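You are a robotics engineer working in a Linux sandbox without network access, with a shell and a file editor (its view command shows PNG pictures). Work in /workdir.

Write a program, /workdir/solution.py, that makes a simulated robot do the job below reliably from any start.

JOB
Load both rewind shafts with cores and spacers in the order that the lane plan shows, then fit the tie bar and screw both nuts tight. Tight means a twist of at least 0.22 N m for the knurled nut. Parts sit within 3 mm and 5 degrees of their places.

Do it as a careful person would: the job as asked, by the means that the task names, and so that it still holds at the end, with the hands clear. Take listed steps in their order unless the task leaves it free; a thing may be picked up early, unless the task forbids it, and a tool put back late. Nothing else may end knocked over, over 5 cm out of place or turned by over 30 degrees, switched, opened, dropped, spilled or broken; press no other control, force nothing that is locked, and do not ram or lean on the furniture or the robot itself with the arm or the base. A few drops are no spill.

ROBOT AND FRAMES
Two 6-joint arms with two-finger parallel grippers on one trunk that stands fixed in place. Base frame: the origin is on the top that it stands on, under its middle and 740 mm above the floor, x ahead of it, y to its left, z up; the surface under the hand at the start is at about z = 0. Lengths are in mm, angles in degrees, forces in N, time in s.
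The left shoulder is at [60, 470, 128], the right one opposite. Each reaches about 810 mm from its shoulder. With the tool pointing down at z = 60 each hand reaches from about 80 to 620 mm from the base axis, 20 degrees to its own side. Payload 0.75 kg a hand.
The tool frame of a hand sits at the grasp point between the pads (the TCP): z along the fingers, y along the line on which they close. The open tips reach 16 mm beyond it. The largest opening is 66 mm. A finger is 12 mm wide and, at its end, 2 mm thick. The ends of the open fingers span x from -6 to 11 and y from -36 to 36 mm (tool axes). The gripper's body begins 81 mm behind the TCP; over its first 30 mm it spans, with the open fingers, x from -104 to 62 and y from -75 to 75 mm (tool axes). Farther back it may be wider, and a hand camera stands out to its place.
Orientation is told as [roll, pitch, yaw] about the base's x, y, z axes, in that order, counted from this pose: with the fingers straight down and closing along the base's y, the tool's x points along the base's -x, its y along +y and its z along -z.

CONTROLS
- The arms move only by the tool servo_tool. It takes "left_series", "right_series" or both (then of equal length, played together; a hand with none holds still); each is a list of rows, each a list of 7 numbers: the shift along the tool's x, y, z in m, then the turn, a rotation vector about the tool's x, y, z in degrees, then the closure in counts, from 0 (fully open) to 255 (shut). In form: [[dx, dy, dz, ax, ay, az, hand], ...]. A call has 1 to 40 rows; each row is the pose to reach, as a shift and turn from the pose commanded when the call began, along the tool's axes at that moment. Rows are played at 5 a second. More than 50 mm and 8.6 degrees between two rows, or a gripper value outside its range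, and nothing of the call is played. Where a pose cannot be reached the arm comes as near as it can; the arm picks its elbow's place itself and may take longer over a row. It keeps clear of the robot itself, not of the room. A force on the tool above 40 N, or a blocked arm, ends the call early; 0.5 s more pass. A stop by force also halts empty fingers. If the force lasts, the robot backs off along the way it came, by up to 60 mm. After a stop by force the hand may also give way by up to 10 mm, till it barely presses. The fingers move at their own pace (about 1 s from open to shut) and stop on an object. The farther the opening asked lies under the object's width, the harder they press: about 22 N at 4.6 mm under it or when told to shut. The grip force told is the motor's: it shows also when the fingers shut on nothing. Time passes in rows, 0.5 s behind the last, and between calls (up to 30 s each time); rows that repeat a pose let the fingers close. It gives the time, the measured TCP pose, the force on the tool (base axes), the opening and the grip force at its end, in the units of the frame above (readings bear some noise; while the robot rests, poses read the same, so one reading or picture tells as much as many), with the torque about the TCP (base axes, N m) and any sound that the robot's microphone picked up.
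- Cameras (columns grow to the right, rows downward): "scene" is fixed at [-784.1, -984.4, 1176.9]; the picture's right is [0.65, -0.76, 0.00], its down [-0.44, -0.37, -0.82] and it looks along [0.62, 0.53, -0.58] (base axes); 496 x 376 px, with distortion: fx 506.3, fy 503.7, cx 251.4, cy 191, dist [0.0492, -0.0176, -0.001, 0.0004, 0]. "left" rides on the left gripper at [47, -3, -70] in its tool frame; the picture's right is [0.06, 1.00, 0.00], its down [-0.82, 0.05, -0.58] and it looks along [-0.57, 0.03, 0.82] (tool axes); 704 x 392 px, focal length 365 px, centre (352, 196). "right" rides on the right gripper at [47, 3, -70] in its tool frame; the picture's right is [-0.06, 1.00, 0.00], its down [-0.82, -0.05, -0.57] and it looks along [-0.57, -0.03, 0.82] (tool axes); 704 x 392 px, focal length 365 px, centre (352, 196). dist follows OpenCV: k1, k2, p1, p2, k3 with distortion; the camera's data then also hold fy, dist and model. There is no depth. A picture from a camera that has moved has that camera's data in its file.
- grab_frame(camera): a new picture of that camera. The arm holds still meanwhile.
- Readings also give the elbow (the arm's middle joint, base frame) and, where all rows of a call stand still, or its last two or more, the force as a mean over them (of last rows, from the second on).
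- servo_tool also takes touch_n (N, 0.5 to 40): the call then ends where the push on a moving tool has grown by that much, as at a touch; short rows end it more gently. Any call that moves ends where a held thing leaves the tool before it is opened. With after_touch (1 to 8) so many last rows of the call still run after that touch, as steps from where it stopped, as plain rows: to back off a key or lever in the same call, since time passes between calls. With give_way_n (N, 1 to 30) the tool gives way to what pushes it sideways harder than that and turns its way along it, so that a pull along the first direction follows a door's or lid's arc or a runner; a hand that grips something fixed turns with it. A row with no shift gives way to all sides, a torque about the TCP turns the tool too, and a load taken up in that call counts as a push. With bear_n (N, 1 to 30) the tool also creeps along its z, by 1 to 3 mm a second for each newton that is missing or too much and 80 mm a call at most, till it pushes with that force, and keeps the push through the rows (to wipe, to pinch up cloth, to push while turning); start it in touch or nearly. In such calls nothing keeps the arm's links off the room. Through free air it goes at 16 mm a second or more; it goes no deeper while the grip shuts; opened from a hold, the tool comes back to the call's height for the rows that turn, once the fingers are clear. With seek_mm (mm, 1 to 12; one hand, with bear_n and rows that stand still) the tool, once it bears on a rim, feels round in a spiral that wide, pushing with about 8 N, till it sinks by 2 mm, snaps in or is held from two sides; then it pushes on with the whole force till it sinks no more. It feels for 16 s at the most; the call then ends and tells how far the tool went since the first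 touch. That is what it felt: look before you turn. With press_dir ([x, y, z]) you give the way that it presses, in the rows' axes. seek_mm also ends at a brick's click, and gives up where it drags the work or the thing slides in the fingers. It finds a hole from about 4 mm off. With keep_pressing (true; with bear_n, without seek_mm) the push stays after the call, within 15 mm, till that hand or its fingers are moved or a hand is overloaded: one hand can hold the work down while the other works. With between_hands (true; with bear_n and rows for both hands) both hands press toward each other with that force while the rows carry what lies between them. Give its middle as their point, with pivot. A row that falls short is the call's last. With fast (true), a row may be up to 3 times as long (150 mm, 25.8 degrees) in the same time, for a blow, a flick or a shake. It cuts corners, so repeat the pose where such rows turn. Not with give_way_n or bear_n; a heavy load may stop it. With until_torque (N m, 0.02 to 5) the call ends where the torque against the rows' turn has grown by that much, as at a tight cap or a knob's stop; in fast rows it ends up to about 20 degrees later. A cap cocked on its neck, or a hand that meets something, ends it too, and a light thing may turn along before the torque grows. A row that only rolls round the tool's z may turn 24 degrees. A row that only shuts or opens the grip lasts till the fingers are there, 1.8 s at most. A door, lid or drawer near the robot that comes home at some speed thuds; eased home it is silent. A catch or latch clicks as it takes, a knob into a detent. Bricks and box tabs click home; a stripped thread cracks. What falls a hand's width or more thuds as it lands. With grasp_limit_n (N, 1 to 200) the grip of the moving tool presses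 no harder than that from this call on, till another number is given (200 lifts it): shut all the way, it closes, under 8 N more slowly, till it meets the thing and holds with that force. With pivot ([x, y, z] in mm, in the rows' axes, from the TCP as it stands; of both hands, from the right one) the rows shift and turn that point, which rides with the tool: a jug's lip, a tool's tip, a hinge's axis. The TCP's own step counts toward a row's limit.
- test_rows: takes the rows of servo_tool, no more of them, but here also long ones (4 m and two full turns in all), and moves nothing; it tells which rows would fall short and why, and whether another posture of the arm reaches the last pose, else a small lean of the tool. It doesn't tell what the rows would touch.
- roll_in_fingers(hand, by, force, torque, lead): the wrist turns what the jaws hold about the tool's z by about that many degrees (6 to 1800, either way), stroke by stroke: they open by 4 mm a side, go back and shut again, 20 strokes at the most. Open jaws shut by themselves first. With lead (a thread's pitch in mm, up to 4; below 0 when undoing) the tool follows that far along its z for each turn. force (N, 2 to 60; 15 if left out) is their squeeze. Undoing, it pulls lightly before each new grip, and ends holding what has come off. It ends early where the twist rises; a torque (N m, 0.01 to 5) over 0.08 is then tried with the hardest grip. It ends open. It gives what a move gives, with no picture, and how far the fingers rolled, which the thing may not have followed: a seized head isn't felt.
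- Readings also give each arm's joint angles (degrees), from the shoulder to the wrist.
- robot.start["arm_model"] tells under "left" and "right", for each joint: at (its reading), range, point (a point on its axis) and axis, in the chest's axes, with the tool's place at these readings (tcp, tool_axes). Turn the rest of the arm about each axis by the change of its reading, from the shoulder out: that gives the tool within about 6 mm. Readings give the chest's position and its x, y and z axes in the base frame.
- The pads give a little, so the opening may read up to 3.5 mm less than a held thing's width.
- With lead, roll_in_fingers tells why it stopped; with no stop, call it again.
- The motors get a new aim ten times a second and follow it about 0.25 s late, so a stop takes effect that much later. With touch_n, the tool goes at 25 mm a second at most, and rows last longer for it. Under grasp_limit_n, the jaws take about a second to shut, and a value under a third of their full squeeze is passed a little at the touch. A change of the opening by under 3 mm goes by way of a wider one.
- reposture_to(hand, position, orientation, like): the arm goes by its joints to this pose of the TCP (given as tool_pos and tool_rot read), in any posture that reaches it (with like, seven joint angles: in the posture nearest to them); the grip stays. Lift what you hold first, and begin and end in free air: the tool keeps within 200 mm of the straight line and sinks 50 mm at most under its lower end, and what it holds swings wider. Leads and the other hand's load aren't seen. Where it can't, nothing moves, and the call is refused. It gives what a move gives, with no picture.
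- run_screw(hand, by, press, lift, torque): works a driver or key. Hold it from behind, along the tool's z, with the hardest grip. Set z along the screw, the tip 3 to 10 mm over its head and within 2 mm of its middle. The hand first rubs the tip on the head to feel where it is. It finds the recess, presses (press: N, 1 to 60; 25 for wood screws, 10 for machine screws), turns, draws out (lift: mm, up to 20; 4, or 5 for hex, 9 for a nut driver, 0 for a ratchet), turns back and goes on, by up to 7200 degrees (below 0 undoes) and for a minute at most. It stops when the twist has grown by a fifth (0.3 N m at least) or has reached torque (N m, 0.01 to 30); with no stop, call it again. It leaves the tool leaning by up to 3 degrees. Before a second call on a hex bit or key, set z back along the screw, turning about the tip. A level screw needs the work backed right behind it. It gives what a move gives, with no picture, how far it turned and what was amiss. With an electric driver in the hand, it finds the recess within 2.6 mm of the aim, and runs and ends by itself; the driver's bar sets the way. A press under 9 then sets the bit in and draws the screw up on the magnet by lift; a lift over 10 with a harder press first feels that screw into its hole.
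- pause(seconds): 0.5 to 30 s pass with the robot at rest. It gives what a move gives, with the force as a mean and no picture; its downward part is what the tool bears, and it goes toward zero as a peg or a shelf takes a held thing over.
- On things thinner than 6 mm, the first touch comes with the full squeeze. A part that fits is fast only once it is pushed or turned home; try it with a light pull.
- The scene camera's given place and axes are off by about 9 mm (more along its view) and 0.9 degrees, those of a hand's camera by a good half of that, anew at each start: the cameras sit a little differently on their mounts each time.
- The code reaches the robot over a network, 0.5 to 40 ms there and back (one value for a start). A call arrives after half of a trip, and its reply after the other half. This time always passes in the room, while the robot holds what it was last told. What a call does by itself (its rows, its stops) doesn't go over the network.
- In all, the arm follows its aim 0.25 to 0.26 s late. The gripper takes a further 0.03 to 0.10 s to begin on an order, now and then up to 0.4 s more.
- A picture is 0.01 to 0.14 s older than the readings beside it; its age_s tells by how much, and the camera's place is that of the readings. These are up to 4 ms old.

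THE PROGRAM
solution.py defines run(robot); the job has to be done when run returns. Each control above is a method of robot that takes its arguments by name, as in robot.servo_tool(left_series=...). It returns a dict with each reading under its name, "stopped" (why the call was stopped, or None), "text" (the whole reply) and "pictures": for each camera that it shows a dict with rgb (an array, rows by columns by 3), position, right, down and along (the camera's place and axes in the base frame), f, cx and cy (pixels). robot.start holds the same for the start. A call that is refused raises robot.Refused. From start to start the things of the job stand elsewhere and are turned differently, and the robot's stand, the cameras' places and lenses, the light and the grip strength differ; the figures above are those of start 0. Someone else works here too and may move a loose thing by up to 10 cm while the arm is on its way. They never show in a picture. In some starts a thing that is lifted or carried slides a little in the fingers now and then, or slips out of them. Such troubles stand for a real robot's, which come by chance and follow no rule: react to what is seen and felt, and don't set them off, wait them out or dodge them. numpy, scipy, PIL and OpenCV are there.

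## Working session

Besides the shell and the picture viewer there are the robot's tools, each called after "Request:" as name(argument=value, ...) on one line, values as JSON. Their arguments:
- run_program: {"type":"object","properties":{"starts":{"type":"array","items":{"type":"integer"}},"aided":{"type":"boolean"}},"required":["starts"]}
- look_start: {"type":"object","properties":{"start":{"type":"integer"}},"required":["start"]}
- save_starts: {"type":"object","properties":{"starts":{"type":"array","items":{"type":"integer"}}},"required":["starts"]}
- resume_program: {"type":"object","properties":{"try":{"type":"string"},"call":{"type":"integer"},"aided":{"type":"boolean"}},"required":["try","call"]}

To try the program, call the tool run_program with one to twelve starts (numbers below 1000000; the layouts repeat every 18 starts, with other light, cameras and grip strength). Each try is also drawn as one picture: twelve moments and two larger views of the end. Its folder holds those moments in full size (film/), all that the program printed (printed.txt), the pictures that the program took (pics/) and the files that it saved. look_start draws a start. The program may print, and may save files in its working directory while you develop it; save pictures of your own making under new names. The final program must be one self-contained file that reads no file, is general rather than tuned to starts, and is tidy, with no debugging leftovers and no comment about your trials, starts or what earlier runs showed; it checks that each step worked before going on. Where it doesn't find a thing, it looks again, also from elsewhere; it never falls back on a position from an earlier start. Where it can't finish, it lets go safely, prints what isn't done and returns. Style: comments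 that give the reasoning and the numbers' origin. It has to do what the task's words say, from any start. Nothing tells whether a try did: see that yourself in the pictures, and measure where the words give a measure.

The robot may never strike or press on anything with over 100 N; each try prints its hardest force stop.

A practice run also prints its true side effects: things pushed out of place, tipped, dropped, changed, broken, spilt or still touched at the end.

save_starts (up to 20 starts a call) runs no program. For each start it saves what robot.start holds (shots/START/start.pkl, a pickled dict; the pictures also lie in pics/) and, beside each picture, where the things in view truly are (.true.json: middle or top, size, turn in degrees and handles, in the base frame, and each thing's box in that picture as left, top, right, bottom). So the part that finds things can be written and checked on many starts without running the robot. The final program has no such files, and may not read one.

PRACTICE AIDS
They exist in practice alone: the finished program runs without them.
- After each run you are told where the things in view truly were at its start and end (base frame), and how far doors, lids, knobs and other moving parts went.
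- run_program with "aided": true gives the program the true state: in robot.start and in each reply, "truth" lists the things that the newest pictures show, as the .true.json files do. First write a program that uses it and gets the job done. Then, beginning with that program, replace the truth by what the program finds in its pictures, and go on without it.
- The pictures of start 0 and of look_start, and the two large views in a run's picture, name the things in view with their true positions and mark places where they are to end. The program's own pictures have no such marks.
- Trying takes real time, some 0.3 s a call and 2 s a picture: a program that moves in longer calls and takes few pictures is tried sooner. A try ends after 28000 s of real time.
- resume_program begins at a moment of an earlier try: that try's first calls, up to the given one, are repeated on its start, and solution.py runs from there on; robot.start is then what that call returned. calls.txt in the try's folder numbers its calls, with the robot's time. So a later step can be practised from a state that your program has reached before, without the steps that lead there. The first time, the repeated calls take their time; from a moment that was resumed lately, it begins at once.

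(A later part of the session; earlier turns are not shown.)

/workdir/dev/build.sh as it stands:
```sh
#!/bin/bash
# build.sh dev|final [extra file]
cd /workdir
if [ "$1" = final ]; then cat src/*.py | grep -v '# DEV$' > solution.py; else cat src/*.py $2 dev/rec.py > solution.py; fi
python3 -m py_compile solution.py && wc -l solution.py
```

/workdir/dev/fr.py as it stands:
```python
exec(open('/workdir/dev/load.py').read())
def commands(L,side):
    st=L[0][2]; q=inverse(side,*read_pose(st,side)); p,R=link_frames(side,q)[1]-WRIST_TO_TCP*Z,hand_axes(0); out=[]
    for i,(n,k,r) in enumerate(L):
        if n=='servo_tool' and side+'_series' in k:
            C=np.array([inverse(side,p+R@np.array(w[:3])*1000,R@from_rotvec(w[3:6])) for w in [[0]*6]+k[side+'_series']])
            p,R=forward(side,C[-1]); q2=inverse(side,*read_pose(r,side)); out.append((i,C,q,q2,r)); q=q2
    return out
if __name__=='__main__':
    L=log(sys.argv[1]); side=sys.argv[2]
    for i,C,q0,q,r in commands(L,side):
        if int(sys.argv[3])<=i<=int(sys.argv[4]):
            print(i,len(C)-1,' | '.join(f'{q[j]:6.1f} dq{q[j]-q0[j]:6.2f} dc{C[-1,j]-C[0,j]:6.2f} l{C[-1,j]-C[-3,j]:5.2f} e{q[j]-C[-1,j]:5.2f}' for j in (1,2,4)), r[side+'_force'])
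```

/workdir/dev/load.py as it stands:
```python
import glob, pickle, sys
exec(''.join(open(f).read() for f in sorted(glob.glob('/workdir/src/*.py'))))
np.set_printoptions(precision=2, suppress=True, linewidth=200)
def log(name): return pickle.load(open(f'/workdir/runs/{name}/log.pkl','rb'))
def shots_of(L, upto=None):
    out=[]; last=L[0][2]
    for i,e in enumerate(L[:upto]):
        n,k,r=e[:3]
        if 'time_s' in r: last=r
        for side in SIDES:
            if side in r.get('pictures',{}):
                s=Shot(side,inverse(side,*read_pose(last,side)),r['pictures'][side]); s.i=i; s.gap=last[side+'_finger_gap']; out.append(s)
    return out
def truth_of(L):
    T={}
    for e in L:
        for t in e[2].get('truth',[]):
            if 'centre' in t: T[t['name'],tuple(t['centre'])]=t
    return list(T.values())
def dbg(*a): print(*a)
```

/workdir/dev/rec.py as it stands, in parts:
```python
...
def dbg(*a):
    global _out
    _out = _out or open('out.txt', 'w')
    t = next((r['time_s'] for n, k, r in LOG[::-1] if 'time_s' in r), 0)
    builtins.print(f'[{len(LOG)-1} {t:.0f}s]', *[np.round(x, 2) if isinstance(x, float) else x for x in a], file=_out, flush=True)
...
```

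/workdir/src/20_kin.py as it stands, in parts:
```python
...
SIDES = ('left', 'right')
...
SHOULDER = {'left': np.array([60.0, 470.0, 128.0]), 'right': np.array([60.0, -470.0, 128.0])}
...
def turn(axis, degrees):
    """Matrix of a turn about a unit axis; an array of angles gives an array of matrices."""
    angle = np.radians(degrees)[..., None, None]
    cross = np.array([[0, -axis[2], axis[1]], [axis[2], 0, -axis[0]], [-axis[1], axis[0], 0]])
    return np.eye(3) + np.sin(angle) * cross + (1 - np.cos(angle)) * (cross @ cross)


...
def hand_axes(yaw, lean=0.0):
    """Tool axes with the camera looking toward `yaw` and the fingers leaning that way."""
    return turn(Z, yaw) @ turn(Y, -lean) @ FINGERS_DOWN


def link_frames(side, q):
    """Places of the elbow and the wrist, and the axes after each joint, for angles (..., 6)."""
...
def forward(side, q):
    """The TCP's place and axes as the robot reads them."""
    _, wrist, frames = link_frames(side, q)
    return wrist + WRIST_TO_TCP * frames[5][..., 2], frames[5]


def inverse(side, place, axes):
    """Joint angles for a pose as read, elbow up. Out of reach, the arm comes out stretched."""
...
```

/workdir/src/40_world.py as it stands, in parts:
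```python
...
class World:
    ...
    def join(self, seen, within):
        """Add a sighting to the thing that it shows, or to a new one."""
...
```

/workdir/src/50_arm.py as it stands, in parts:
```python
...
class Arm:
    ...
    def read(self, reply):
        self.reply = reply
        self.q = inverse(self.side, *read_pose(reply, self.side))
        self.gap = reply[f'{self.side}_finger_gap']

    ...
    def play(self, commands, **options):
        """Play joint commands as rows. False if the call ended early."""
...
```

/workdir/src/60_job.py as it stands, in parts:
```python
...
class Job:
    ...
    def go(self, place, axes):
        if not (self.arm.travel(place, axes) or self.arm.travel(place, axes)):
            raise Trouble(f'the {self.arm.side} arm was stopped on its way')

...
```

View /workdir/pics/a.png

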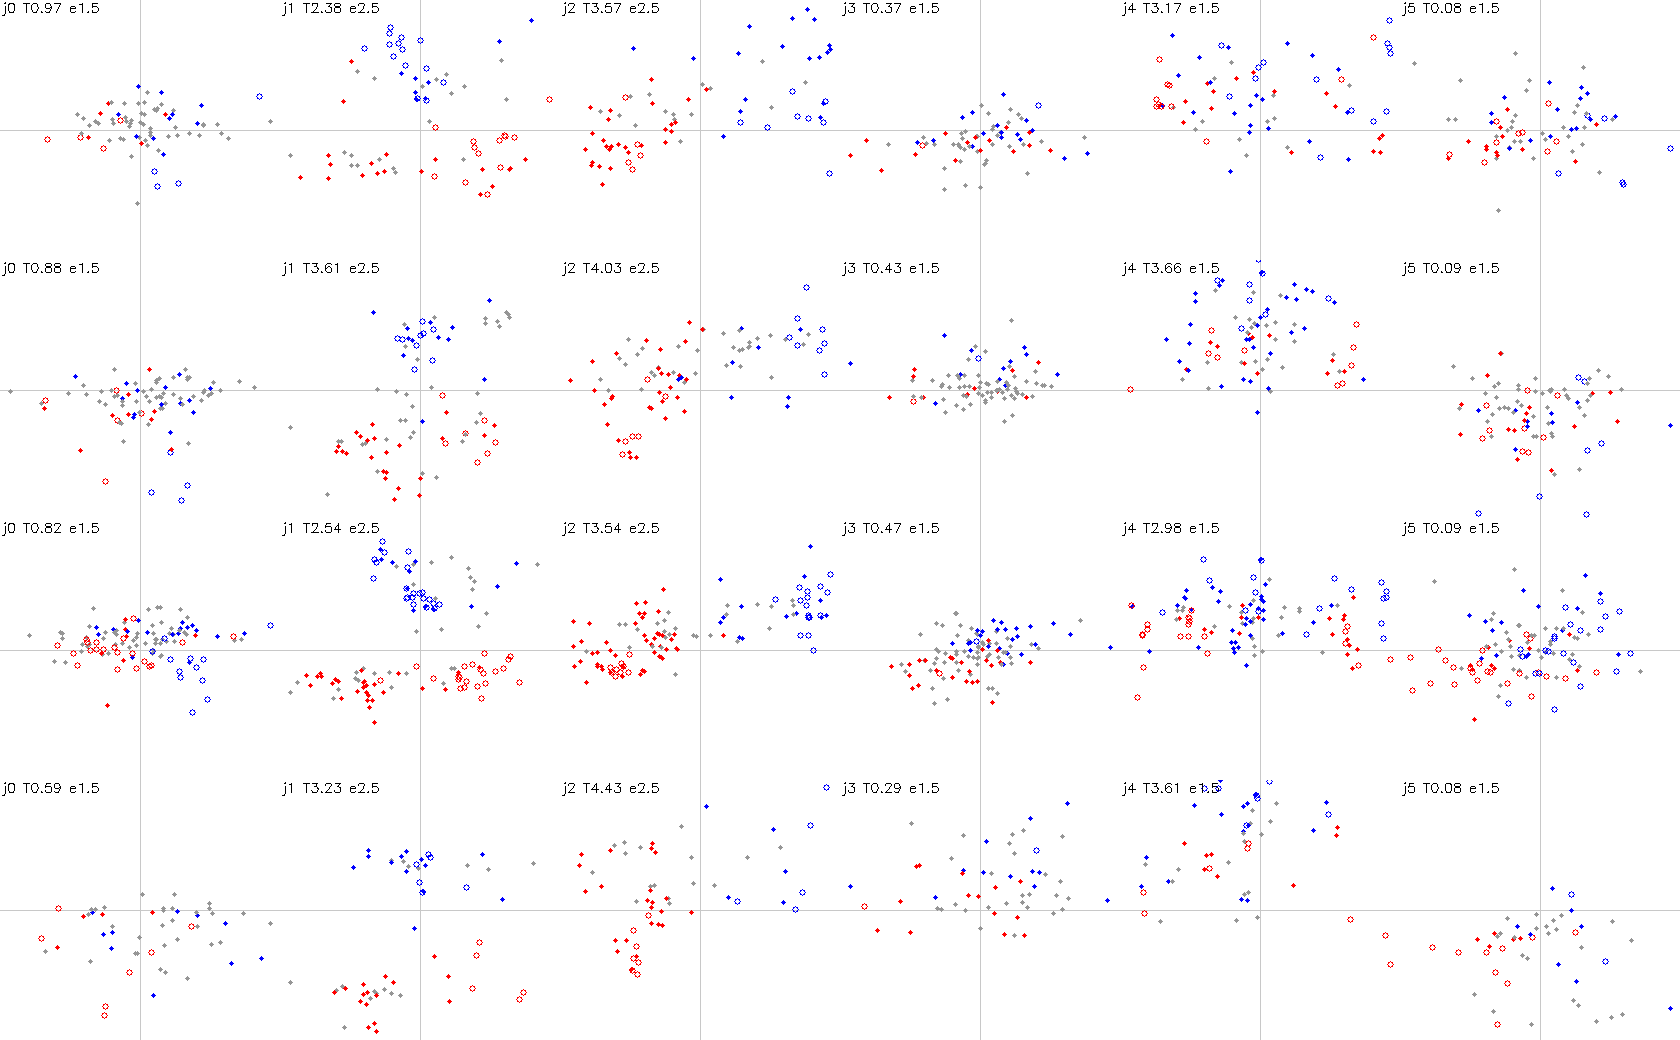

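```bash
cd /workdir && cat > dev/fr3.py <<'E'
__name__='x'; exec(open('/workdir/dev/fr.py').read())
L=log(sys.argv[1]); side=sys.argv[2]
for i,C,q0,q,r in commands(L,side):
    if int(sys.argv[3])<=i<=int(sys.argv[4]):
        print(i,len(C)-1,forward(side,q)[0].round(0),' | '.join(f'{q[j]:6.1f} dq{q[j]-q0[j]:7.2f} dc{C[-1,j]-C[0,j]:7.2f} e{q[j]-C[-1,j]:5.2f}' for j in (0,3,5)),np.delete(r[side+'_joint angles'],2)-q)
E
python3 dev/fr3.py 007_start1 right 0 136
```

```text
1 17 [ 266. -511.  306.]   -5.1 dq -66.31 dc -65.16 e-1.14 |   -7.0 dq  -6.99 dc  -7.53 e 0.50 |  -37.6 dq -98.71 dc -97.54 e-1.28 [ 0.03  0.06 -0.04 -0.08 -0.02 -0.06]
28 19 [ 336. -356.  307.]   22.3 dq  27.43 dc  27.39 e-1.10 |    0.3 dq   7.31 dc   7.65 e 0.16 | -127.4 dq -89.78 dc -90.42 e-0.64 [-0.01  0.07  0.   -0.09 -0.03 -0.08]
30 8 [ 373. -176.  302.]   43.5 dq  21.17 dc  20.35 e-0.29 |   -0.7 dq  -0.95 dc  -0.83 e 0.05 |  -91.9 dq  35.56 dc  35.50 e-0.58 [ 0.03  0.05 -0.08 -0.04  0.05 -0.14]
32 11 [ 322. -233.  304.]   45.4 dq   1.90 dc   1.97 e-0.35 |   -6.4 dq  -5.79 dc  -5.93 e 0.19 |  -31.8 dq  60.02 dc  59.92 e-0.49 [ 0.03  0.03 -0.1  -0.06  0.11 -0.05]
34 7 [ 178. -264.  309.]   64.3 dq  18.91 dc  18.81 e-0.25 |   -5.5 dq   0.94 dc   1.18 e-0.05 |  -27.6 dq   4.23 dc   4.27 e-0.53 [ 0.02  0.02  0.03 -0.09  0.01 -0.08]
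36 9 [ 288. -134.  213.]   55.9 dq  -8.36 dc  -8.44 e-0.17 |   -0.3 dq   5.16 dc   5.09 e 0.02 |    1.0 dq  28.64 dc  28.85 e-0.73 [-0.03 -0.07  0.07 -0.05 -0.01 -0.02]
38 9 [328. -85. 211.]   55.2 dq  -0.77 dc  -1.02 e 0.08 |    0.1 dq   0.42 dc   0.35 e 0.09 |  -44.5 dq -45.56 dc -46.40 e 0.11 [ 0.05 -0.   -0.05 -0.07  0.08  0.04]
40 14 [ 208. -117.  306.]   62.7 dq   7.58 dc   7.88 e-0.22 |    9.6 dq   9.56 dc   9.74 e-0.10 |   51.6 dq  96.19 dc  96.36 e-0.06 [ 0.06  0.07 -0.02 -0.03  0.09 -0.05]
42 6 [ 186. -241.  307.]   53.7 dq  -9.03 dc  -9.14 e-0.10 |   10.3 dq   0.63 dc   0.62 e-0.08 |   56.6 dq   4.90 dc   5.05 e-0.21 [-0.01  0.01 -0.07  0.04  0.07 -0.05]
44 6 [ 300. -271.  265.]   46.6 dq  -7.08 dc  -6.91 e-0.27 |  -10.8 dq -21.09 dc -21.55 e 0.38 |   46.3 dq -10.24 dc -10.06 e-0.39 [-0.03  0.03 -0.03  0.03  0.04 -0.11]
46 13 [ 342. -156.  298.]   42.9 dq  -3.70 dc  -3.80 e-0.16 |   11.2 dq  22.01 dc  22.53 e-0.14 |  115.8 dq  69.49 dc  69.67 e-0.57 [-0.03  0.02 -0.05  0.12  0.01  0.01]
48 6 [ 321. -207.  303.]   40.8 dq  -2.13 dc  -1.96 e-0.32 |    8.3 dq  -2.93 dc  -3.26 e 0.19 |  137.4 dq  21.58 dc  21.48 e-0.46 [-0.01 -0.03 -0.02  0.05 -0.01 -0.08]
50 20 [ 266. -510.  306.]   -4.8 dq -45.60 dc -44.60 e-1.33 |   -7.1 dq -15.32 dc -15.48 e 0.35 |  -37.3 dq-174.70 dc-173.68 e-1.48 [ 0.09  0.06 -0.02 -0.03  0.01 -0.08]
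52 11 [ 281. -249.  266.]   54.3 dq  59.10 dc  57.90 e-0.13 |  -14.9 dq  -7.82 dc  -7.80 e 0.32 |   54.3 dq  91.64 dc  90.91 e-0.75 [-0.01  0.02 -0.03 -0.01  0.07 -0.02]
54 11 [ 272. -511.  310.]   -4.1 dq -58.38 dc -57.76 e-0.75 |   -8.0 dq   6.91 dc   6.91 e 0.32 |  -35.3 dq -89.61 dc -89.63 e-0.73 [-0.03 -0.   -0.08 -0.01  0.11 -0.  ]
76 14 [ 184. -185.  209.]   67.7 dq  71.81 dc  71.07 e-0.01 |   -1.8 dq   6.17 dc   6.59 e-0.10 |   -6.8 dq  28.53 dc  27.81 e-0.00 [-0.03  0.03 -0.11  0.02  0.11 -0.04]
77 8 [ 186. -185.   76.]   67.0 dq  -0.72 dc  -0.92 e 0.19 |   -1.7 dq   0.14 dc   0.36 e-0.31 |   -7.2 dq  -0.40 dc  -0.83 e 0.43 [-0.02 -0.09  0.08  0.08  0.01 -0.14]
79 5 [ 190. -173.   38.]   66.9 dq  -0.15 dc   0.27 e-0.22 |   -1.3 dq   0.39 dc   0.21 e-0.13 |   -7.9 dq  -0.73 dc  -0.05 e-0.25 [ 0.03  0.04 -0.07 -0.01  0.09 -0.01]
80 3 [ 190. -173.   39.]   67.1 dq   0.27 dc   0.26 e-0.22 |   -1.5 dq  -0.17 dc  -0.47 e 0.17 |   -7.5 dq   0.37 dc   0.67 e-0.55 [ 0.06  0.01 -0.05 -0.04  0.12  0.02]
81 3 [ 189. -169.   39.]   67.6 dq   0.45 dc  -0.01 e 0.24 |   -1.8 dq  -0.33 dc   0.22 e-0.38 |   -6.3 dq   1.18 dc   0.19 e 0.44 [ 0.02  0.03 -0.03 -0.01  0.08 -0.05]
82 4 [ 191. -170.   44.]   67.0 dq  -0.55 dc  -0.34 e 0.02 |   -1.2 dq   0.63 dc   0.26 e-0.02 |   -7.6 dq  -1.27 dc  -0.46 e-0.37 [-0.03 -0.03 -0.03 -0.04  0.01  0.02]
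83 4 [ 190. -172.   39.]   67.2 dq   0.13 dc   0.20 e-0.04 |   -1.7 dq  -0.52 dc  -0.38 e-0.16 |   -7.0 dq   0.58 dc   0.25 e-0.04 [-0.06 -0.02  0.01  0.09  0.01 -0.16]
84 4 [ 190. -172.   40.]   67.1 dq  -0.10 dc  -0.00 e-0.14 |   -1.3 dq   0.37 dc   0.26 e-0.04 |   -7.6 dq  -0.55 dc  -0.16 e-0.43 [ 0.04  0.05 -0.08  0.01  0.09 -0.01]
85 5 [ 189. -171.   20.]   67.2 dq   0.15 dc   0.02 e-0.02 |   -1.4 dq  -0.07 dc  -0.18 e 0.06 |   -7.3 dq   0.26 dc   0.23 e-0.40 [-0.01 -0.01  0.02 -0.02  0.05 -0.07]
86 3 [ 190. -171.   20.]   67.2 dq  -0.00 dc   0.02 e-0.05 |   -1.6 dq  -0.27 dc  -0.18 e-0.02 |   -6.7 dq   0.59 dc   0.21 e-0.03 [-0.01  0.09 -0.06  0.05  0.05  0.04]
87 4 [ 190. -171.   21.]   67.2 dq   0.01 dc  -0.14 e 0.11 |   -1.6 dq   0.10 dc   0.25 e-0.18 |   -6.8 dq  -0.07 dc  -0.38 e 0.29 [-0.02 -0.02 -0.09  0.05  0.07 -0.09]
88 6 [ 190. -171.   22.]   67.2 dq  -0.04 dc   0.00 e 0.07 |   -1.5 dq   0.02 dc   0.00 e-0.16 |   -6.9 dq  -0.05 dc   0.00 e 0.23 [ 0.02 -0.    0.09  0.03 -0.02 -0.04]
89 14 [364. -66. 206.]   53.5 dq -13.69 dc -13.61 e-0.00 |   -1.2 dq   0.31 dc   0.13 e 0.02 |   -6.2 dq   0.69 dc   1.21 e-0.29 [ 0.01  0.08 -0.18  0.03  0.14 -0.03]
91 7 [363. -65. 140.]   53.8 dq   0.28 dc   0.28 e 0.00 |   -1.6 dq  -0.33 dc  -0.38 e 0.08 |   -5.7 dq   0.44 dc   0.24 e-0.09 [ 0.02  0.04 -0.06 -0.05  0.09 -0.08]
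92 5 [363. -66. 157.]   53.8 dq  -0.01 dc  -0.25 e 0.25 |   -1.6 dq  -0.09 dc   0.18 e-0.19 |   -5.9 dq  -0.14 dc  -0.37 e 0.14 [ 0.03  0.   -0.05 -0.05  0.02 -0.03]
93 4 [364. -67. 152.]   53.6 dq  -0.20 dc  -0.08 e 0.13 |   -1.3 dq   0.30 dc   0.12 e-0.00 |   -6.1 dq  -0.19 dc  -0.03 e-0.02 [ 0.03  0.03 -0.09 -0.06  0.12 -0.04]
94 13 [364. -66.  84.]   53.5 dq  -0.08 dc  -0.06 e 0.11 |   -1.2 dq   0.12 dc   0.06 e 0.06 |   -6.1 dq  -0.02 dc  -0.00 e-0.04 [ 0.01  0.06 -0.06  0.02  0.03 -0.12]
95 6 [365. -66.  83.]   53.5 dq  -0.02 dc   0.00 e 0.09 |   -1.4 dq  -0.16 dc   0.00 e-0.10 |   -6.1 dq  -0.06 dc   0.00 e-0.10 [ 0.03  0.03 -0.   -0.02  0.04 -0.06]
96 10 [ 310. -139.  220.]   53.6 dq   0.10 dc   0.27 e-0.09 |   -1.3 dq   0.12 dc  -0.02 e 0.04 |    1.1 dq   7.26 dc   7.53 e-0.37 [-0.06  0.01  0.08  0.06 -0.01 -0.12]
98 15 [ 272. -513.  310.]   -4.7 dq -58.26 dc -57.12 e-1.23 |   -7.9 dq  -6.67 dc  -7.28 e 0.65 |  -36.6 dq -37.72 dc -36.59 e-1.50 [ 0.    0.02 -0.05 -0.06  0.04 -0.  ]
119 11 [ 471. -370.  201.]   14.4 dq  19.09 dc  18.58 e-0.72 |   -1.5 dq   6.44 dc   6.83 e 0.25 |  -30.0 dq   6.63 dc   5.96 e-0.83 [ 0.01 -0.02  0.02 -0.1   0.   -0.03]
120 7 [ 477. -370.   88.]   13.9 dq  -0.51 dc  -0.71 e-0.52 |   -1.1 dq   0.43 dc   0.22 e 0.46 |  -30.7 dq  -0.77 dc  -0.90 e-0.71 [ 0.01  0.08 -0.15 -0.03  0.11 -0.06]
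122 5 [ 484. -364.   47.]   14.5 dq   0.57 dc   0.77 e-0.72 |   -1.0 dq   0.09 dc  -0.28 e 0.83 |  -30.1 dq   0.61 dc   0.86 e-0.96 [ 0.05  0.05 -0.08 -0.03  0.03 -0.06]
123 4 [ 485. -364.   25.]   14.6 dq   0.17 dc   0.07 e-0.62 |   -1.5 dq  -0.53 dc  -0.18 e 0.48 |  -30.0 dq   0.10 dc   0.09 e-0.96 [-0.02  0.05 -0.02  0.01  0.05 -0.06]
124 6 [ 485. -364.   23.]   14.6 dq  -0.03 dc   0.00 e-0.65 |   -1.5 dq   0.04 dc   0.00 e 0.52 |  -30.1 dq  -0.05 dc   0.00 e-1.01 [ 0.01 -0.02  0.03  0.07  0.03 -0.  ]
125 18 [362. -66. 207.]   53.9 dq  39.30 dc  39.01 e-0.36 |   -1.7 dq  -0.20 dc   0.18 e 0.14 |   -5.2 dq  24.86 dc  24.03 e-0.18 [ 0.01  0.08 -0.16 -0.03  0.14 -0.07]
127 7 [362. -67. 150.]   53.8 dq  -0.12 dc  -0.39 e-0.10 |   -1.5 dq   0.18 dc   0.22 e 0.10 |   -6.2 dq  -0.92 dc  -0.86 e-0.25 [ 0.04  0.05  0.01 -0.02  0.12 -0.04]
128 3 [362. -68. 157.]   53.7 dq  -0.10 dc  -0.14 e-0.06 |   -1.6 dq  -0.14 dc   0.04 e-0.08 |   -6.0 dq   0.20 dc   0.33 e-0.38 [-0.06  0.01  0.03  0.02  0.04 -0.05]
129 4 [362. -68. 157.]   53.6 dq  -0.03 dc  -0.03 e-0.07 |   -1.5 dq   0.10 dc   0.10 e-0.07 |   -5.8 dq   0.16 dc  -0.00 e-0.21 [-0.03  0.06 -0.07  0.02  0.08 -0.01]
130 3 [362. -68. 156.]   53.6 dq  -0.02 dc  -0.01 e-0.08 |   -1.3 dq   0.17 dc   0.03 e 0.07 |   -5.8 dq  -0.04 dc  -0.19 e-0.06 [-0.01 -0.04  0.01  0.05 -0.02 -0.07]
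131 3 [363. -68. 156.]   53.6 dq  -0.00 dc  -0.00 e-0.08 |   -1.4 dq  -0.09 dc  -0.20 e 0.18 |   -5.8 dq   0.00 dc  -0.06 e 0.00 [-0.    0.07 -0.11  0.04  0.09 -0.08]
132 13 [363. -67.  79.]   53.7 dq   0.09 dc  -0.02 e 0.04 |   -1.6 dq  -0.14 dc  -0.01 e 0.05 |   -5.7 dq   0.16 dc   0.21 e-0.04 [ 0.    0.02 -0.09 -0.02  0.04 -0.04]
133 6 [363. -67.  76.]   53.7 dq   0.02 dc   0.00 e 0.05 |   -1.6 dq  -0.01 dc   0.00 e 0.03 |   -5.6 dq   0.02 dc   0.00 e-0.02 [-0.01  0.07 -0.09 -0.    0.09 -0.06]
134 10 [ 309. -137.  217.]   53.9 dq   0.16 dc   0.06 e 0.15 |   -1.4 dq   0.24 dc   0.27 e 0.01 |    1.1 dq   6.76 dc   7.18 e-0.44 [ 0.03 -0.02 -0.07 -0.05  0.06 -0.13]
136 9 [500. -90. 206.]   40.7 dq -13.13 dc -12.86 e-0.12 |    0.1 dq   1.46 dc   1.24 e 0.24 |   -3.5 dq  -4.63 dc  -4.78 e-0.28 [-0.04  0.05 -0.16 -0.01  0.14  0.  ]
```

```bash
cd /workdir && cat > /tmp/x.py <<'E'

def run(robot):
    job = Job(robot); a = job.arm
    job.go(np.array([330., -40, 200]), hand_axes(55))
    def seq(name, d, n, rows=3):
        out = []
        for i in range(n):
            a.play([a.command + np.array(d) * min((k + 1) / 2, 1) for k in range(rows)]); out.append(a.q - a.command)
        dbg(name, d, '\n', np.array(out).T)
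    seq('hold', [0] * 6, 8)
    seq('tiny', [1e-4] * 6, 8)
    for j, s in ((5, .1), (0, .05), (4, .1), (2, .1), (1, .15)):
        for sg in (1, -1): seq(f'j{j}', np.eye(6)[j] * s * sg, 20)
E
dev/build.sh dev /tmp/x.py
```

```text
1176 solution.py
```

Request:
run_program(starts=[1], aided=true)

```text
start 1: the program ran to its end; ended at 250 s after 217 calls; force stops 0; side effects: none; picture: runs/008_start1/film.png
truly, at the start (base frame, mm): narrow core middle [114.0, 124.0, 8.0], turned 27.0 degrees; narrow spacer middle [193.0, -184.0, 8.0], turned -154.0 degrees; medium spacer middle [403.0, -211.0, 11.0], turned -114.0 degrees; medium core middle [426.0, 314.0, 11.0], turned -30.0 degrees; narrow core middle [512.0, -85.0, 8.0], turned -84.0 degrees; narrow spacer middle [169.0, -289.0, 8.0], turned 157.0 degrees; wide spacer middle [534.0, 50.0, 15.0], turned -144.0 degrees; wide core middle [111.0, -48.0, 15.0], turned 80.0 degrees; medium core middle [482.0, -368.0, 11.0], turned 89.0 degrees; medium spacer middle [475.0, 159.0, 11.0], turned -35.0 degrees; tie bar middle [245.0, 23.0, 6.0], turned 94.0 degrees; knurled nut middle [251.0, -304.0, 9.0], turned 80.0 degrees; leaflet middle [643.0, 317.0, 133.0], turned -93.0 degrees
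truly, at the end (base frame, mm): narrow core middle [114.0, 124.0, 8.0], turned 27.0 degrees; narrow spacer middle [193.0, -184.0, 8.0], turned -154.0 degrees; medium spacer middle [403.0, -211.0, 11.0], turned -114.0 degrees; medium core middle [426.0, 314.0, 11.0], turned -30.0 degrees; narrow core middle [512.0, -85.0, 8.0], turned -84.0 degrees; narrow spacer middle [169.0, -289.0, 8.0], turned 157.0 degrees; wide spacer middle [534.0, 50.0, 15.0], turned -144.0 degrees; wide core middle [111.0, -48.0, 15.0], turned 80.0 degrees; medium core middle [482.0, -368.0, 11.0], turned 89.0 degrees; medium spacer middle [475.0, 159.0, 11.0], turned -35.0 degrees; tie bar middle [245.0, 23.0, 6.0], turned 94.0 degrees; knurled nut middle [268.0, 282.0, 9.0], turned -42.0 degrees; knurled nut middle [251.0, -304.0, 9.0], turned 80.0 degrees; leaflet middle [643.0, 317.0, 133.0], turned -93.0 degrees; lane plan middle [663.0, -260.0, 133.0], turned -90.0 degrees
```

```bash
cd /workdir && sed 's/0\././g; s/  */ /g' runs/008_start1/out.txt
```

```text
[9 12s] hold [0, 0, 0, 0, 0, 0] 
 [[ .14 .14 .13 .1 .1 .09 .08 .08]
 [-1.05 -.99 -1.04 -.94 -.89 -.82 -.8 -.78]
 [ 1.11 .99 1.06 .86 .77 .65 .62 .6 ]
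 [-.03 -.03 -.03 -.03 -.03 -.03 -.03 -.03]
 [ .48 .54 .43 .52 .56 .61 .63 .62]
 [ .29 .29 .27 .25 .25 .23 .22 .23]]
[17 21s] tiny [.0001, .0001, .0001, .0001, .0001, .0001] 
 [[ .08 .08 .08 .08 .04 .03 .03 .02]
 [-.86 -.87 -.83 -.83 -.79 -.78 -.79 -.75]
 [ .74 .77 .72 .72 .68 .68 .72 .66]
 [-.04 -.04 -.04 -.04 .07 .07 .07 .07]
 [ .46 .44 .45 .45 .45 .44 .41 .42]
 [ .23 .23 .22 .22 .21 .2 .2 .19]]
[37 44s] j5 [. . . . . .1] 
 [[-.01 -.02 -.03 -.03 -.04 -.05 -.05 -.05 -.05 -.06 -.05 -.04 -.02 -.02 -.02 -.03 -.05 -.06 -.03 -.04]
 [-.76 -.67 -.65 -.64 -.61 -.6 -.53 -.68 -.73 -.69 -.6 -.57 -.5 -.3 -.31 -.31 -.21 -.27 -.16 -.22]
 [ 1.09 .96 .92 .93 .29 .29 .21 .62 .74 .69 .5 .44 .06 -.24 -.21 -.17 -.27 -.1 .3 .7 ]
 [ .07 .08 .08 .08 .07 .07 .06 .06 .06 .06 -.15 -.15 -.04 -.03 -.03 -.03 .07 .07 -.02 -.01]
 [ .1 .25 .26 .25 .65 .64 .55 .3 .22 .23 .35 .37 .87 1.08 1.06 1.02 .91 .8 .6 .34]
 [-.04 -.14 -.25 -.26 -.47 -.28 -.38 -.48 -.59 -.69 -.33 -.42 -.18 -.17 -.27 -.38 -.18 -.29 -.28 -.39]]
[57 67s] j5 [-. -. -. -. -. -.1] 
 [[-.04 -.04 -.1 -.09 -.09 -.08 -.08 -.09 -.09 -.08 -.08 -.1 -.09 -.09 -.07 -.07 -.07 -.1 -.09 -.09]
 [-.26 -.31 -.26 -.28 -.22 -.28 -.29 -.26 -.21 -.29 -.29 -.28 -.27 -.2 -.15 -.28 -.11 -.13 -.17 -.12]
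 [ .83 .92 .76 .64 .58 .69 .73 .66 .53 .67 .7 .4 .33 .16 .09 .31 .03 1.03 1.08 .95]
 [-.01 -.01 .09 .09 .09 .09 .09 .09 .09 .08 .09 .09 .09 .09 .09 .08 .09 .1 .1 .1 ]
 [ .27 .23 .32 .36 .47 .31 .28 .33 .4 .26 .42 .6 .67 .76 .8 .6 .81 .04 .03 .1 ]
 [-.29 -.19 -.12 -.01 .09 -.11 -.01 .08 .19 .29 .1 .18 .19 .28 .11 .21 .3 -.12 -.02 .09]]
[77 90s] j0 [.05 . . . . . ] 
 [[-.14 -.18 -.21 -.26 -.2 -.12 -.16 -.2 -.18 -.23 -.28 -.19 -.23 -.28 -.3 -.34 -.3 -.34 -.38 -.36]
 [-.19 -.1 -.19 -.14 -.06 -.18 -.03 -.04 -.15 .02 .03 -.06 -.15 -.15 -.13 -.18 -.11 -.08 -.11 -.1 ]
 [ 1.03 .82 .92 .79 .56 .77 1.03 1.03 1.06 .47 .43 .55 .69 .69 .22 .26 .14 .09 .19 .18]
 [ .1 .1 .1 .1 .1 .09 .11 .11 .1 .1 .1 .1 .09 .09 .08 .08 .08 .08 .08 .08]
 [ .09 .32 .21 .28 .43 .25 .23 .25 .12 .45 .47 .44 .3 .3 .55 .45 .6 .63 .56 .55]
 [ .08 -.1 -.09 -.08 -.08 -.15 -.13 -.12 -.06 -.05 -.05 -.11 -.21 -.21 -.28 -.26 -.17 -.16 -.26 -.18]]
[97 113s] j0 [-.05 -. -. -. -. -. ] 
 [[-.31 -.24 -.2 -.15 -.1 -.05 -.01 .04 .08 .02 -.08 -.04 . -.01 -.04 -. -.01 .03 .06 .1 ]
 [-.11 -.15 -.07 -.07 .07 .06 .03 -.07 -.04 -.04 -.24 -.22 -.2 -.14 -.11 -.09 -.22 -.21 -.22 -.21]
 [ .25 .46 .36 .36 .22 .26 .32 .47 .37 .37 .81 .74 .71 .58 .54 .5 .73 .73 .75 .75]
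 [ .08 .08 .09 .09 .09 .09 .09 .09 .09 .09 .09 .09 .09 .09 .09 .09 .09 .09 .09 .09]
 [ .5 .32 .44 .44 .54 .52 .49 .33 .4 .4 .17 .21 .22 .3 .31 .32 .22 .21 .2 .19]
 [-.18 -.16 -.17 -.17 -.17 -.17 -.18 -.19 -.2 -.2 -.36 -.36 -.17 -.13 -.12 -.13 -.19 -.1 -.12 -.13]]
[117 136s] j4 [. . . . .1 . ] 
 [[ .03 .03 .02 . . . -.01 -.01 -. .02 .02 .01 -.04 -.04 -.03 -.03 -.03 -.05 -.05 -.05]
 [-.19 -.19 -.16 -.12 -.2 -.13 -.11 -.12 -.08 -.18 -.14 -.12 -.11 -.04 -.06 -.11 -.12 -.01 -.06 -.03]
 [ 1.2 1.2 1.16 .89 .07 -.1 -.13 -.09 -.19 .54 .46 .42 -.27 -.4 -.08 .05 .09 .02 .11 .16]
 [ .09 .09 .1 .11 .11 .11 .11 .11 .11 .12 .12 .12 .03 .03 .04 .04 .04 .04 .04 .05]
 [-.17 -.27 -.16 .06 .87 .86 .78 .65 .6 .07 .12 .03 .81 .78 .57 .4 .27 .33 .19 .11]
 [-.2 -.2 -.2 -.22 -.21 -.21 -.22 -.22 -.22 -.2 -.19 -.2 -.17 -.17 -.16 -.16 -.16 -.18 -.18 -.17]]
[137 158s] j4 [-. -. -. -. -.1 -. ] 
 [[-.04 -.04 -.03 -.04 -.04 -.03 -.05 -.05 . -.01 . -. -.04 -.03 -.02 -.02 -.02 -.02 -.02 .01]
 [-.04 -.12 -.14 -.11 -.04 -.12 -.06 -.02 -.04 -.09 -.02 -.07 .03 .11 -.07 -.11 -.03 .04 -. -.06]
 [ .26 .38 .38 .31 .25 .34 -.21 -.3 .59 .71 .51 .54 .29 -.14 .1 .19 .04 -.1 -.02 .1 ]
 [ .05 .06 .06 .06 .05 .04 .04 .04 .04 .04 .04 .03 .03 .03 .01 .01 .01 . -. -.01]
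 [ .22 .38 .5 .65 .53 .51 .91 1.06 .3 .32 .55 .57 .81 1.17 .81 .86 1.02 1. .96 .8 ]
 [-.17 -.17 -.15 -.16 -.17 -.16 -.18 -.18 -.13 -.14 -.13 -.14 -.17 -.16 -.16 -.16 -.16 -.16 -.16 -.13]]
[157 181s] j2 [. . .1 . . . ] 
 [[ .01 -.02 -.02 .01 -.02 -.02 -.02 -.02 -.02 -. .01 -.02 -.03 -.02 -.02 -.03 -.03 -.05 -.01 -.01]
 [ .05 .14 .07 .04 -.06 .06 .01 -.03 .03 .05 .1 -.02 -.06 -.12 -.09 -.09 -.01 .04 .12 .04]
 [-.15 .17 .23 .28 1.2 .88 .86 .89 .69 .26 .12 .44 .46 -.3 -.46 -.52 -.07 .4 .92 .89]
 [-.01 -. -. . .02 .02 .02 .02 .03 .04 .04 .04 .04 .03 .03 .03 .05 .06 .08 .08]
 [ .95 .53 .43 .41 -.09 .1 .06 -.01 .12 .72 .72 .42 .34 .96 .99 .95 .62 .4 .2 .2 ]
 [-.13 -.17 -.17 -.14 -.16 -.16 -.16 -.17 -.16 -.14 -.12 -.16 -.16 -.16 -.15 -.16 -.16 -.18 -.14 -.14]]
[177 204s] j2 [-. -. -.1 -. -. -. ] 
 [[-.01 -.03 -.03 -.03 -. -. -.01 -.03 -.03 -.02 -.01 -.01 . . -. -.01 . -.01 -.01 -.01]
 [-.05 -.02 .03 -.02 -.02 -.06 .06 .06 .06 .02 -.03 -.15 -.05 -.05 -.01 -.05 -.06 -. .05 -.03]
 [ .78 .33 .28 .44 .49 .62 .24 -.47 -.37 .69 .88 .59 .22 .32 .41 .6 .7 .56 .63 .31]
 [ .08 .07 .07 .06 .07 .05 .05 .03 .03 .03 .03 .03 .02 .02 .01 .01 .01 . . -.01]
 [ .41 .73 .82 .72 .77 .38 .73 1.16 1.16 .23 .19 .51 .76 .76 .44 .39 .4 .48 .46 .65]
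 [-.14 -.16 -.15 -.26 -.23 -.14 -.15 -.17 -.17 -.16 -.15 -.15 -.14 -.14 -.14 -.15 -.14 -.16 -.15 -.15]]
[197 227s] j1 [. .15 . . . . ] 
 [[-. -.01 -. -. -.03 -.01 -.04 -.03 -.03 -.06 -.03 -.02 . . -.04 -.05 -.04 -.03 -.05 -.03]
 [-.22 -.32 -.4 -.54 -.74 -.85 -.86 -.89 -.92 -1.14 -1.25 -.76 -.8 -.7 -.8 -.98 -.75 -.87 -.86 -.9 ]
 [ .4 .57 .65 .8 .63 .87 .79 .67 .5 1.21 1.56 .85 .98 .76 .65 .96 .75 1.05 1.39 1.19]
 [-.01 -.01 -.01 -. . -. -.09 -.09 -.09 -.09 -.08 -.16 -.16 -.05 .05 .05 -.03 -.03 -.02 -.11]
 [ .52 .28 .24 .19 .6 .12 .47 .46 .42 -.12 -.32 .25 .11 .28 .33 .06 .29 -.04 -.24 .26]
 [-.15 -.16 -.15 -.15 -.18 -.16 -.21 -.2 -.2 -.23 -.2 -.21 -.19 -.16 -.17 -.19 -.2 -.19 -.2 -.2 ]]
[217 250s] j1 [-. -.15 -. -. -. -. ] 
 [[-.07 -.09 -.1 -.09 -.09 -.09 -.07 -.06 .01 .01 .04 .03 .03 .01 . . . -.01 .01 . ]
 [-.75 -.56 -.37 -.17 -.01 .04 .26 .39 .55 .64 .76 1.01 1.07 1.13 1.33 1.5 1.4 1.61 1.38 1.5 ]
 [ .93 .65 .59 1. .95 .83 .13 .16 1.14 .84 .07 -.15 .4 .57 .4 .22 .56 .36 .61 .36]
 [-.12 -.02 -.02 -.02 -.01 -.02 -.02 -.02 -.11 -.11 -.13 .08 -.13 -.03 -.03 -.03 -.03 -.03 -.05 -.05]
 [ .22 .46 .47 .01 .15 .27 .81 .79 . .37 .77 .98 .43 .34 .46 .62 .33 .48 .3 .59]
 [-.25 -.25 -.25 -.24 -.24 -.24 -.22 -.21 -.17 -.17 -.13 -.2 -.14 -.15 -.15 -.15 -.16 -.16 -.15 -.16]]
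[217 250s] real 113.24 cpu .66
```

```bash
cd /workdir && cat > dev/fr4.py <<'E'
__name__='x'; exec(open('/workdir/dev/fr.py').read())
for name in sys.argv[1:]:
  L=log(name)
  for side in SIDES:
    A=[];b=[];W=[];J_=[];EL=[];H=[]
    for i,C,q0,q,r in commands(L,side):
        c=C[-1]; p,R=forward(side,c); h=np.sign(C[-1]-C[max(-5,-len(C))]); ok=(abs(C[-1]-C[max(-5,-len(C))])>[.5,2,1,.5,1,.7])&(np.sign(q-q0)==h)&(abs(q-q0)>1)
        Ji=np.column_stack([inverse(side,p+e*.1,R)-c for e in np.eye(3)]+[inverse(side,[300,0,150]+turn(e,.1)@(p-[300,0,150]),turn(e,.1)@R)-c for e in np.eye(3)])*10
        el,wr,_=link_frames(side,c); lever=(norm((wr-SHOULDER[side])[:2])-400)/100
        for j in range(6):
            if not ok[j]: continue
            row=np.zeros(20); row[:6]=Ji[j]; row[6+j]=1; row[12+j]=-h[j]
            if j==1: row[18:]=lever,-h[j]*lever
            A.append(row); b.append(q[j]-c[j]); W.append(1/np.hypot(.1,.3*norm(Ji[j,:3]))); J_.append(j); EL.append(c[2]); H.append(h[j])
    A,b,W,J_,EL=map(np.array,(A,b,W,J_,EL)); S=np.r_[3,3,3,.5,.5,.5,.02,1,1,.02,1,.02,np.ones(8)]
    x=np.linalg.lstsq(np.vstack([A*W[:,None],np.diag(1/S)]),np.r_[b*W,np.zeros(20)],rcond=None)[0]; r=A@x-b
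    print(name,side,'E',x[:6],'hang',x[[7,8,10]],'drag',x[12:18],x[18:],'rms',np.array([r[J_==j].std() for j in range(6)]),L[0][2][side+'_tool_rot'])
E
python3 dev/fr4.py 007_start1 007_start8 006_start2 006_start3 006_start4 006_start5 | sed 's/ 0\././g; s/-0\./-./g; s/\([0-9]\)\.\([0-9][0-9]*\)\./\1.\2 ./g'
```

```text
007_start1 left E [-1.2   1.43  7.32 -.24 -.36 .02] hang [ 1.18 .55 -.11] drag [0.14 .97.38 .12.19 .21] [0.32 .27] rms [0.12 .33.54 .15.34 .15] [0.4,.4, -.1]
007_start1 right E [-2.03 -3.47  7.18 .39 -.18 .09] hang [ 1.13 -.19 .41] drag [0.13 1.11 .4 .16.27 .16] [0.39 .07] rms [0.21 .22.33 .13.33 .25] [-.6,.3,.1]
007_start8 left E [-1.8   1.2   4.92 -.18 -.21 -.07] hang [1.06 .37.02] drag [0.11 1.04 .42.11 .23.21] [0.37 .2 ] rms [0.11 .17.28 .14.22 .2 ] [0.2,.5, -.1]
007_start8 right E [-2.57 -4.02 11.67 .58 -.28 .08] hang [ 1.22 .39 -.06] drag [0.11 1.05 .5 .14.3 .23] [0.32 .27] rms [0.1 .12.21 .12.22 .12] [-.7,.4,.1]
006_start2 left E [-1.97  3.23  7.37 -.32 -.41 -.03] hang [ 1.34 -.11 .17] drag [0.16 1.  .4 .17.24 .3 ] [0.29 .26] rms [0.1 .16.21 .15.15 .13] [0.6,.4, -.1]
006_start2 right E [-2.2  -3.21  5.89 .45 -.14 .07] hang [ 1.35 -.62 .69] drag [0.15 .96.45 .16.23 .2 ] [0.33 .19] rms [0.14 .19.25 .06.17 .15] [-.7,.4,.1]
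006_start3 left E [-2.37  3.18  5.   .02 -.16 .02] hang [.97 .58 -.27] drag [0.12 .9 .46.18 .16.23] [0.32 .18] rms [0.14 .11.2 .06.15 .16] [0.4,.5, -.1]
006_start3 right E [-1.87 -3.72  9.21 .5  -.19 .03] hang [ 1.19 -.1  .36] drag [0.16 1.06 .56.16 .33.18] [0.42 .16] rms [0.16 .2 .3 .11.18 .22] [-.7,.4,.1]
006_start4 left E [-2.04  2.25  9.01 -.43 -.35 -.12] hang [1.15 .34.11] drag [0.17 1.06 .47.19 .29.3 ] [0.3 .29] rms [0.08 .1 .13.07 .17.12] [0.5,.5, -.1]
006_start4 right E [-2.07 -2.58  9.75 .43 -.22 .1 ] hang [ 1.12 .49 -.01] drag [0.17 1.03 .48.16 .23.15] [0.29 .24] rms [0.18 .14.21 .1 .21.21] [-.6,.4,.1]
006_start5 left E [-.92  4.06 10.88 -.37 -.31 .04] hang [ 1.01 .53 -.09] drag [0.14 .96.48 .1 .23.18] [0.22 .2 ] rms [0.11 .1 .12.09 .11.13] [0.7,.4, -.1]
006_start5 right E [-1.62 -3.14  5.53 .22 -.37 -.03] hang [ 1.34 -.27 .22] drag [0.26 1.  .4 .1 .25.29] [0.29 .1 ] rms [0.07 .13.24 .21.18 .16] [-.5,.2,.0]
```

```bash
cd /workdir && cat > dev/fr5.py <<'E'
__name__='x'; exec(open('/workdir/dev/fr.py').read())
D=[]
for name in sys.argv[1:]:
  L=log(name)
  for side in SIDES:
    cm=commands(L,side); p0,R0=forward(side,cm[0][1][0]); rows=[]
    for i,C,q0,q,r in cm:
        d=C[-1]-C[max(-5,-len(C))]; h=np.sign(d); ok=(abs(d)>[.5,2,1,.5,1,.7])&(np.sign(q-q0)==h)&(abs(q-q0)>1)
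        p,R=forward(side,C[-1])
        if ok.any(): rows.append(((p-p0)@R0,R0.T@R,q,h,ok,norm((link_frames(side,q)[1]-SHOULDER[side])[:2])/100))
    D.append((side,cm[0][2],rows))
def lag(x,lever,h): return np.array([0,x[0]+x[1]*lever,x[2],0,x[3],0])-h*(x[4:10]+np.eye(6)[1]*x[10]*lever)
def res(x,full=False):
    out=[]
    for side,q0,rows in D:
        p0,R0=forward(side,q0-np.array([0,x[11],x[12],0,x[13],0]))
        for p,R,q,h,ok,lever in rows:
            e=(q-inverse(side,p0+R0@p,R0@R)-lag(x,lever,h)); j=.3/(5.3*np.sin(np.radians(q[2]-11)/2))
            out.append(np.where(ok,e,np.nan) if full else e*ok/np.hypot(.1,j*np.array([0,.3,1,0,.7,0])))
    return np.array(out) if full else np.ravel(out)
f=least_squares(res,np.zeros(14),max_nfev=4); print(f.x.round(3).tolist()); print(np.nanstd(res(f.x,True),axis=0))
E
python3 dev/fr5.py 007_start1 007_start8 006_start2 006_start3 006_start4 006_start5 006_start6 006_start9
```

```text
[-0.309, 0.356, 0.548, -0.15, 0.145, 0.202, 0.477, 0.119, 0.254, 0.207, 0.199, 0.778, 0.486, -0.168]
[0.19 0.28 0.35 0.2  0.26 0.22]
```

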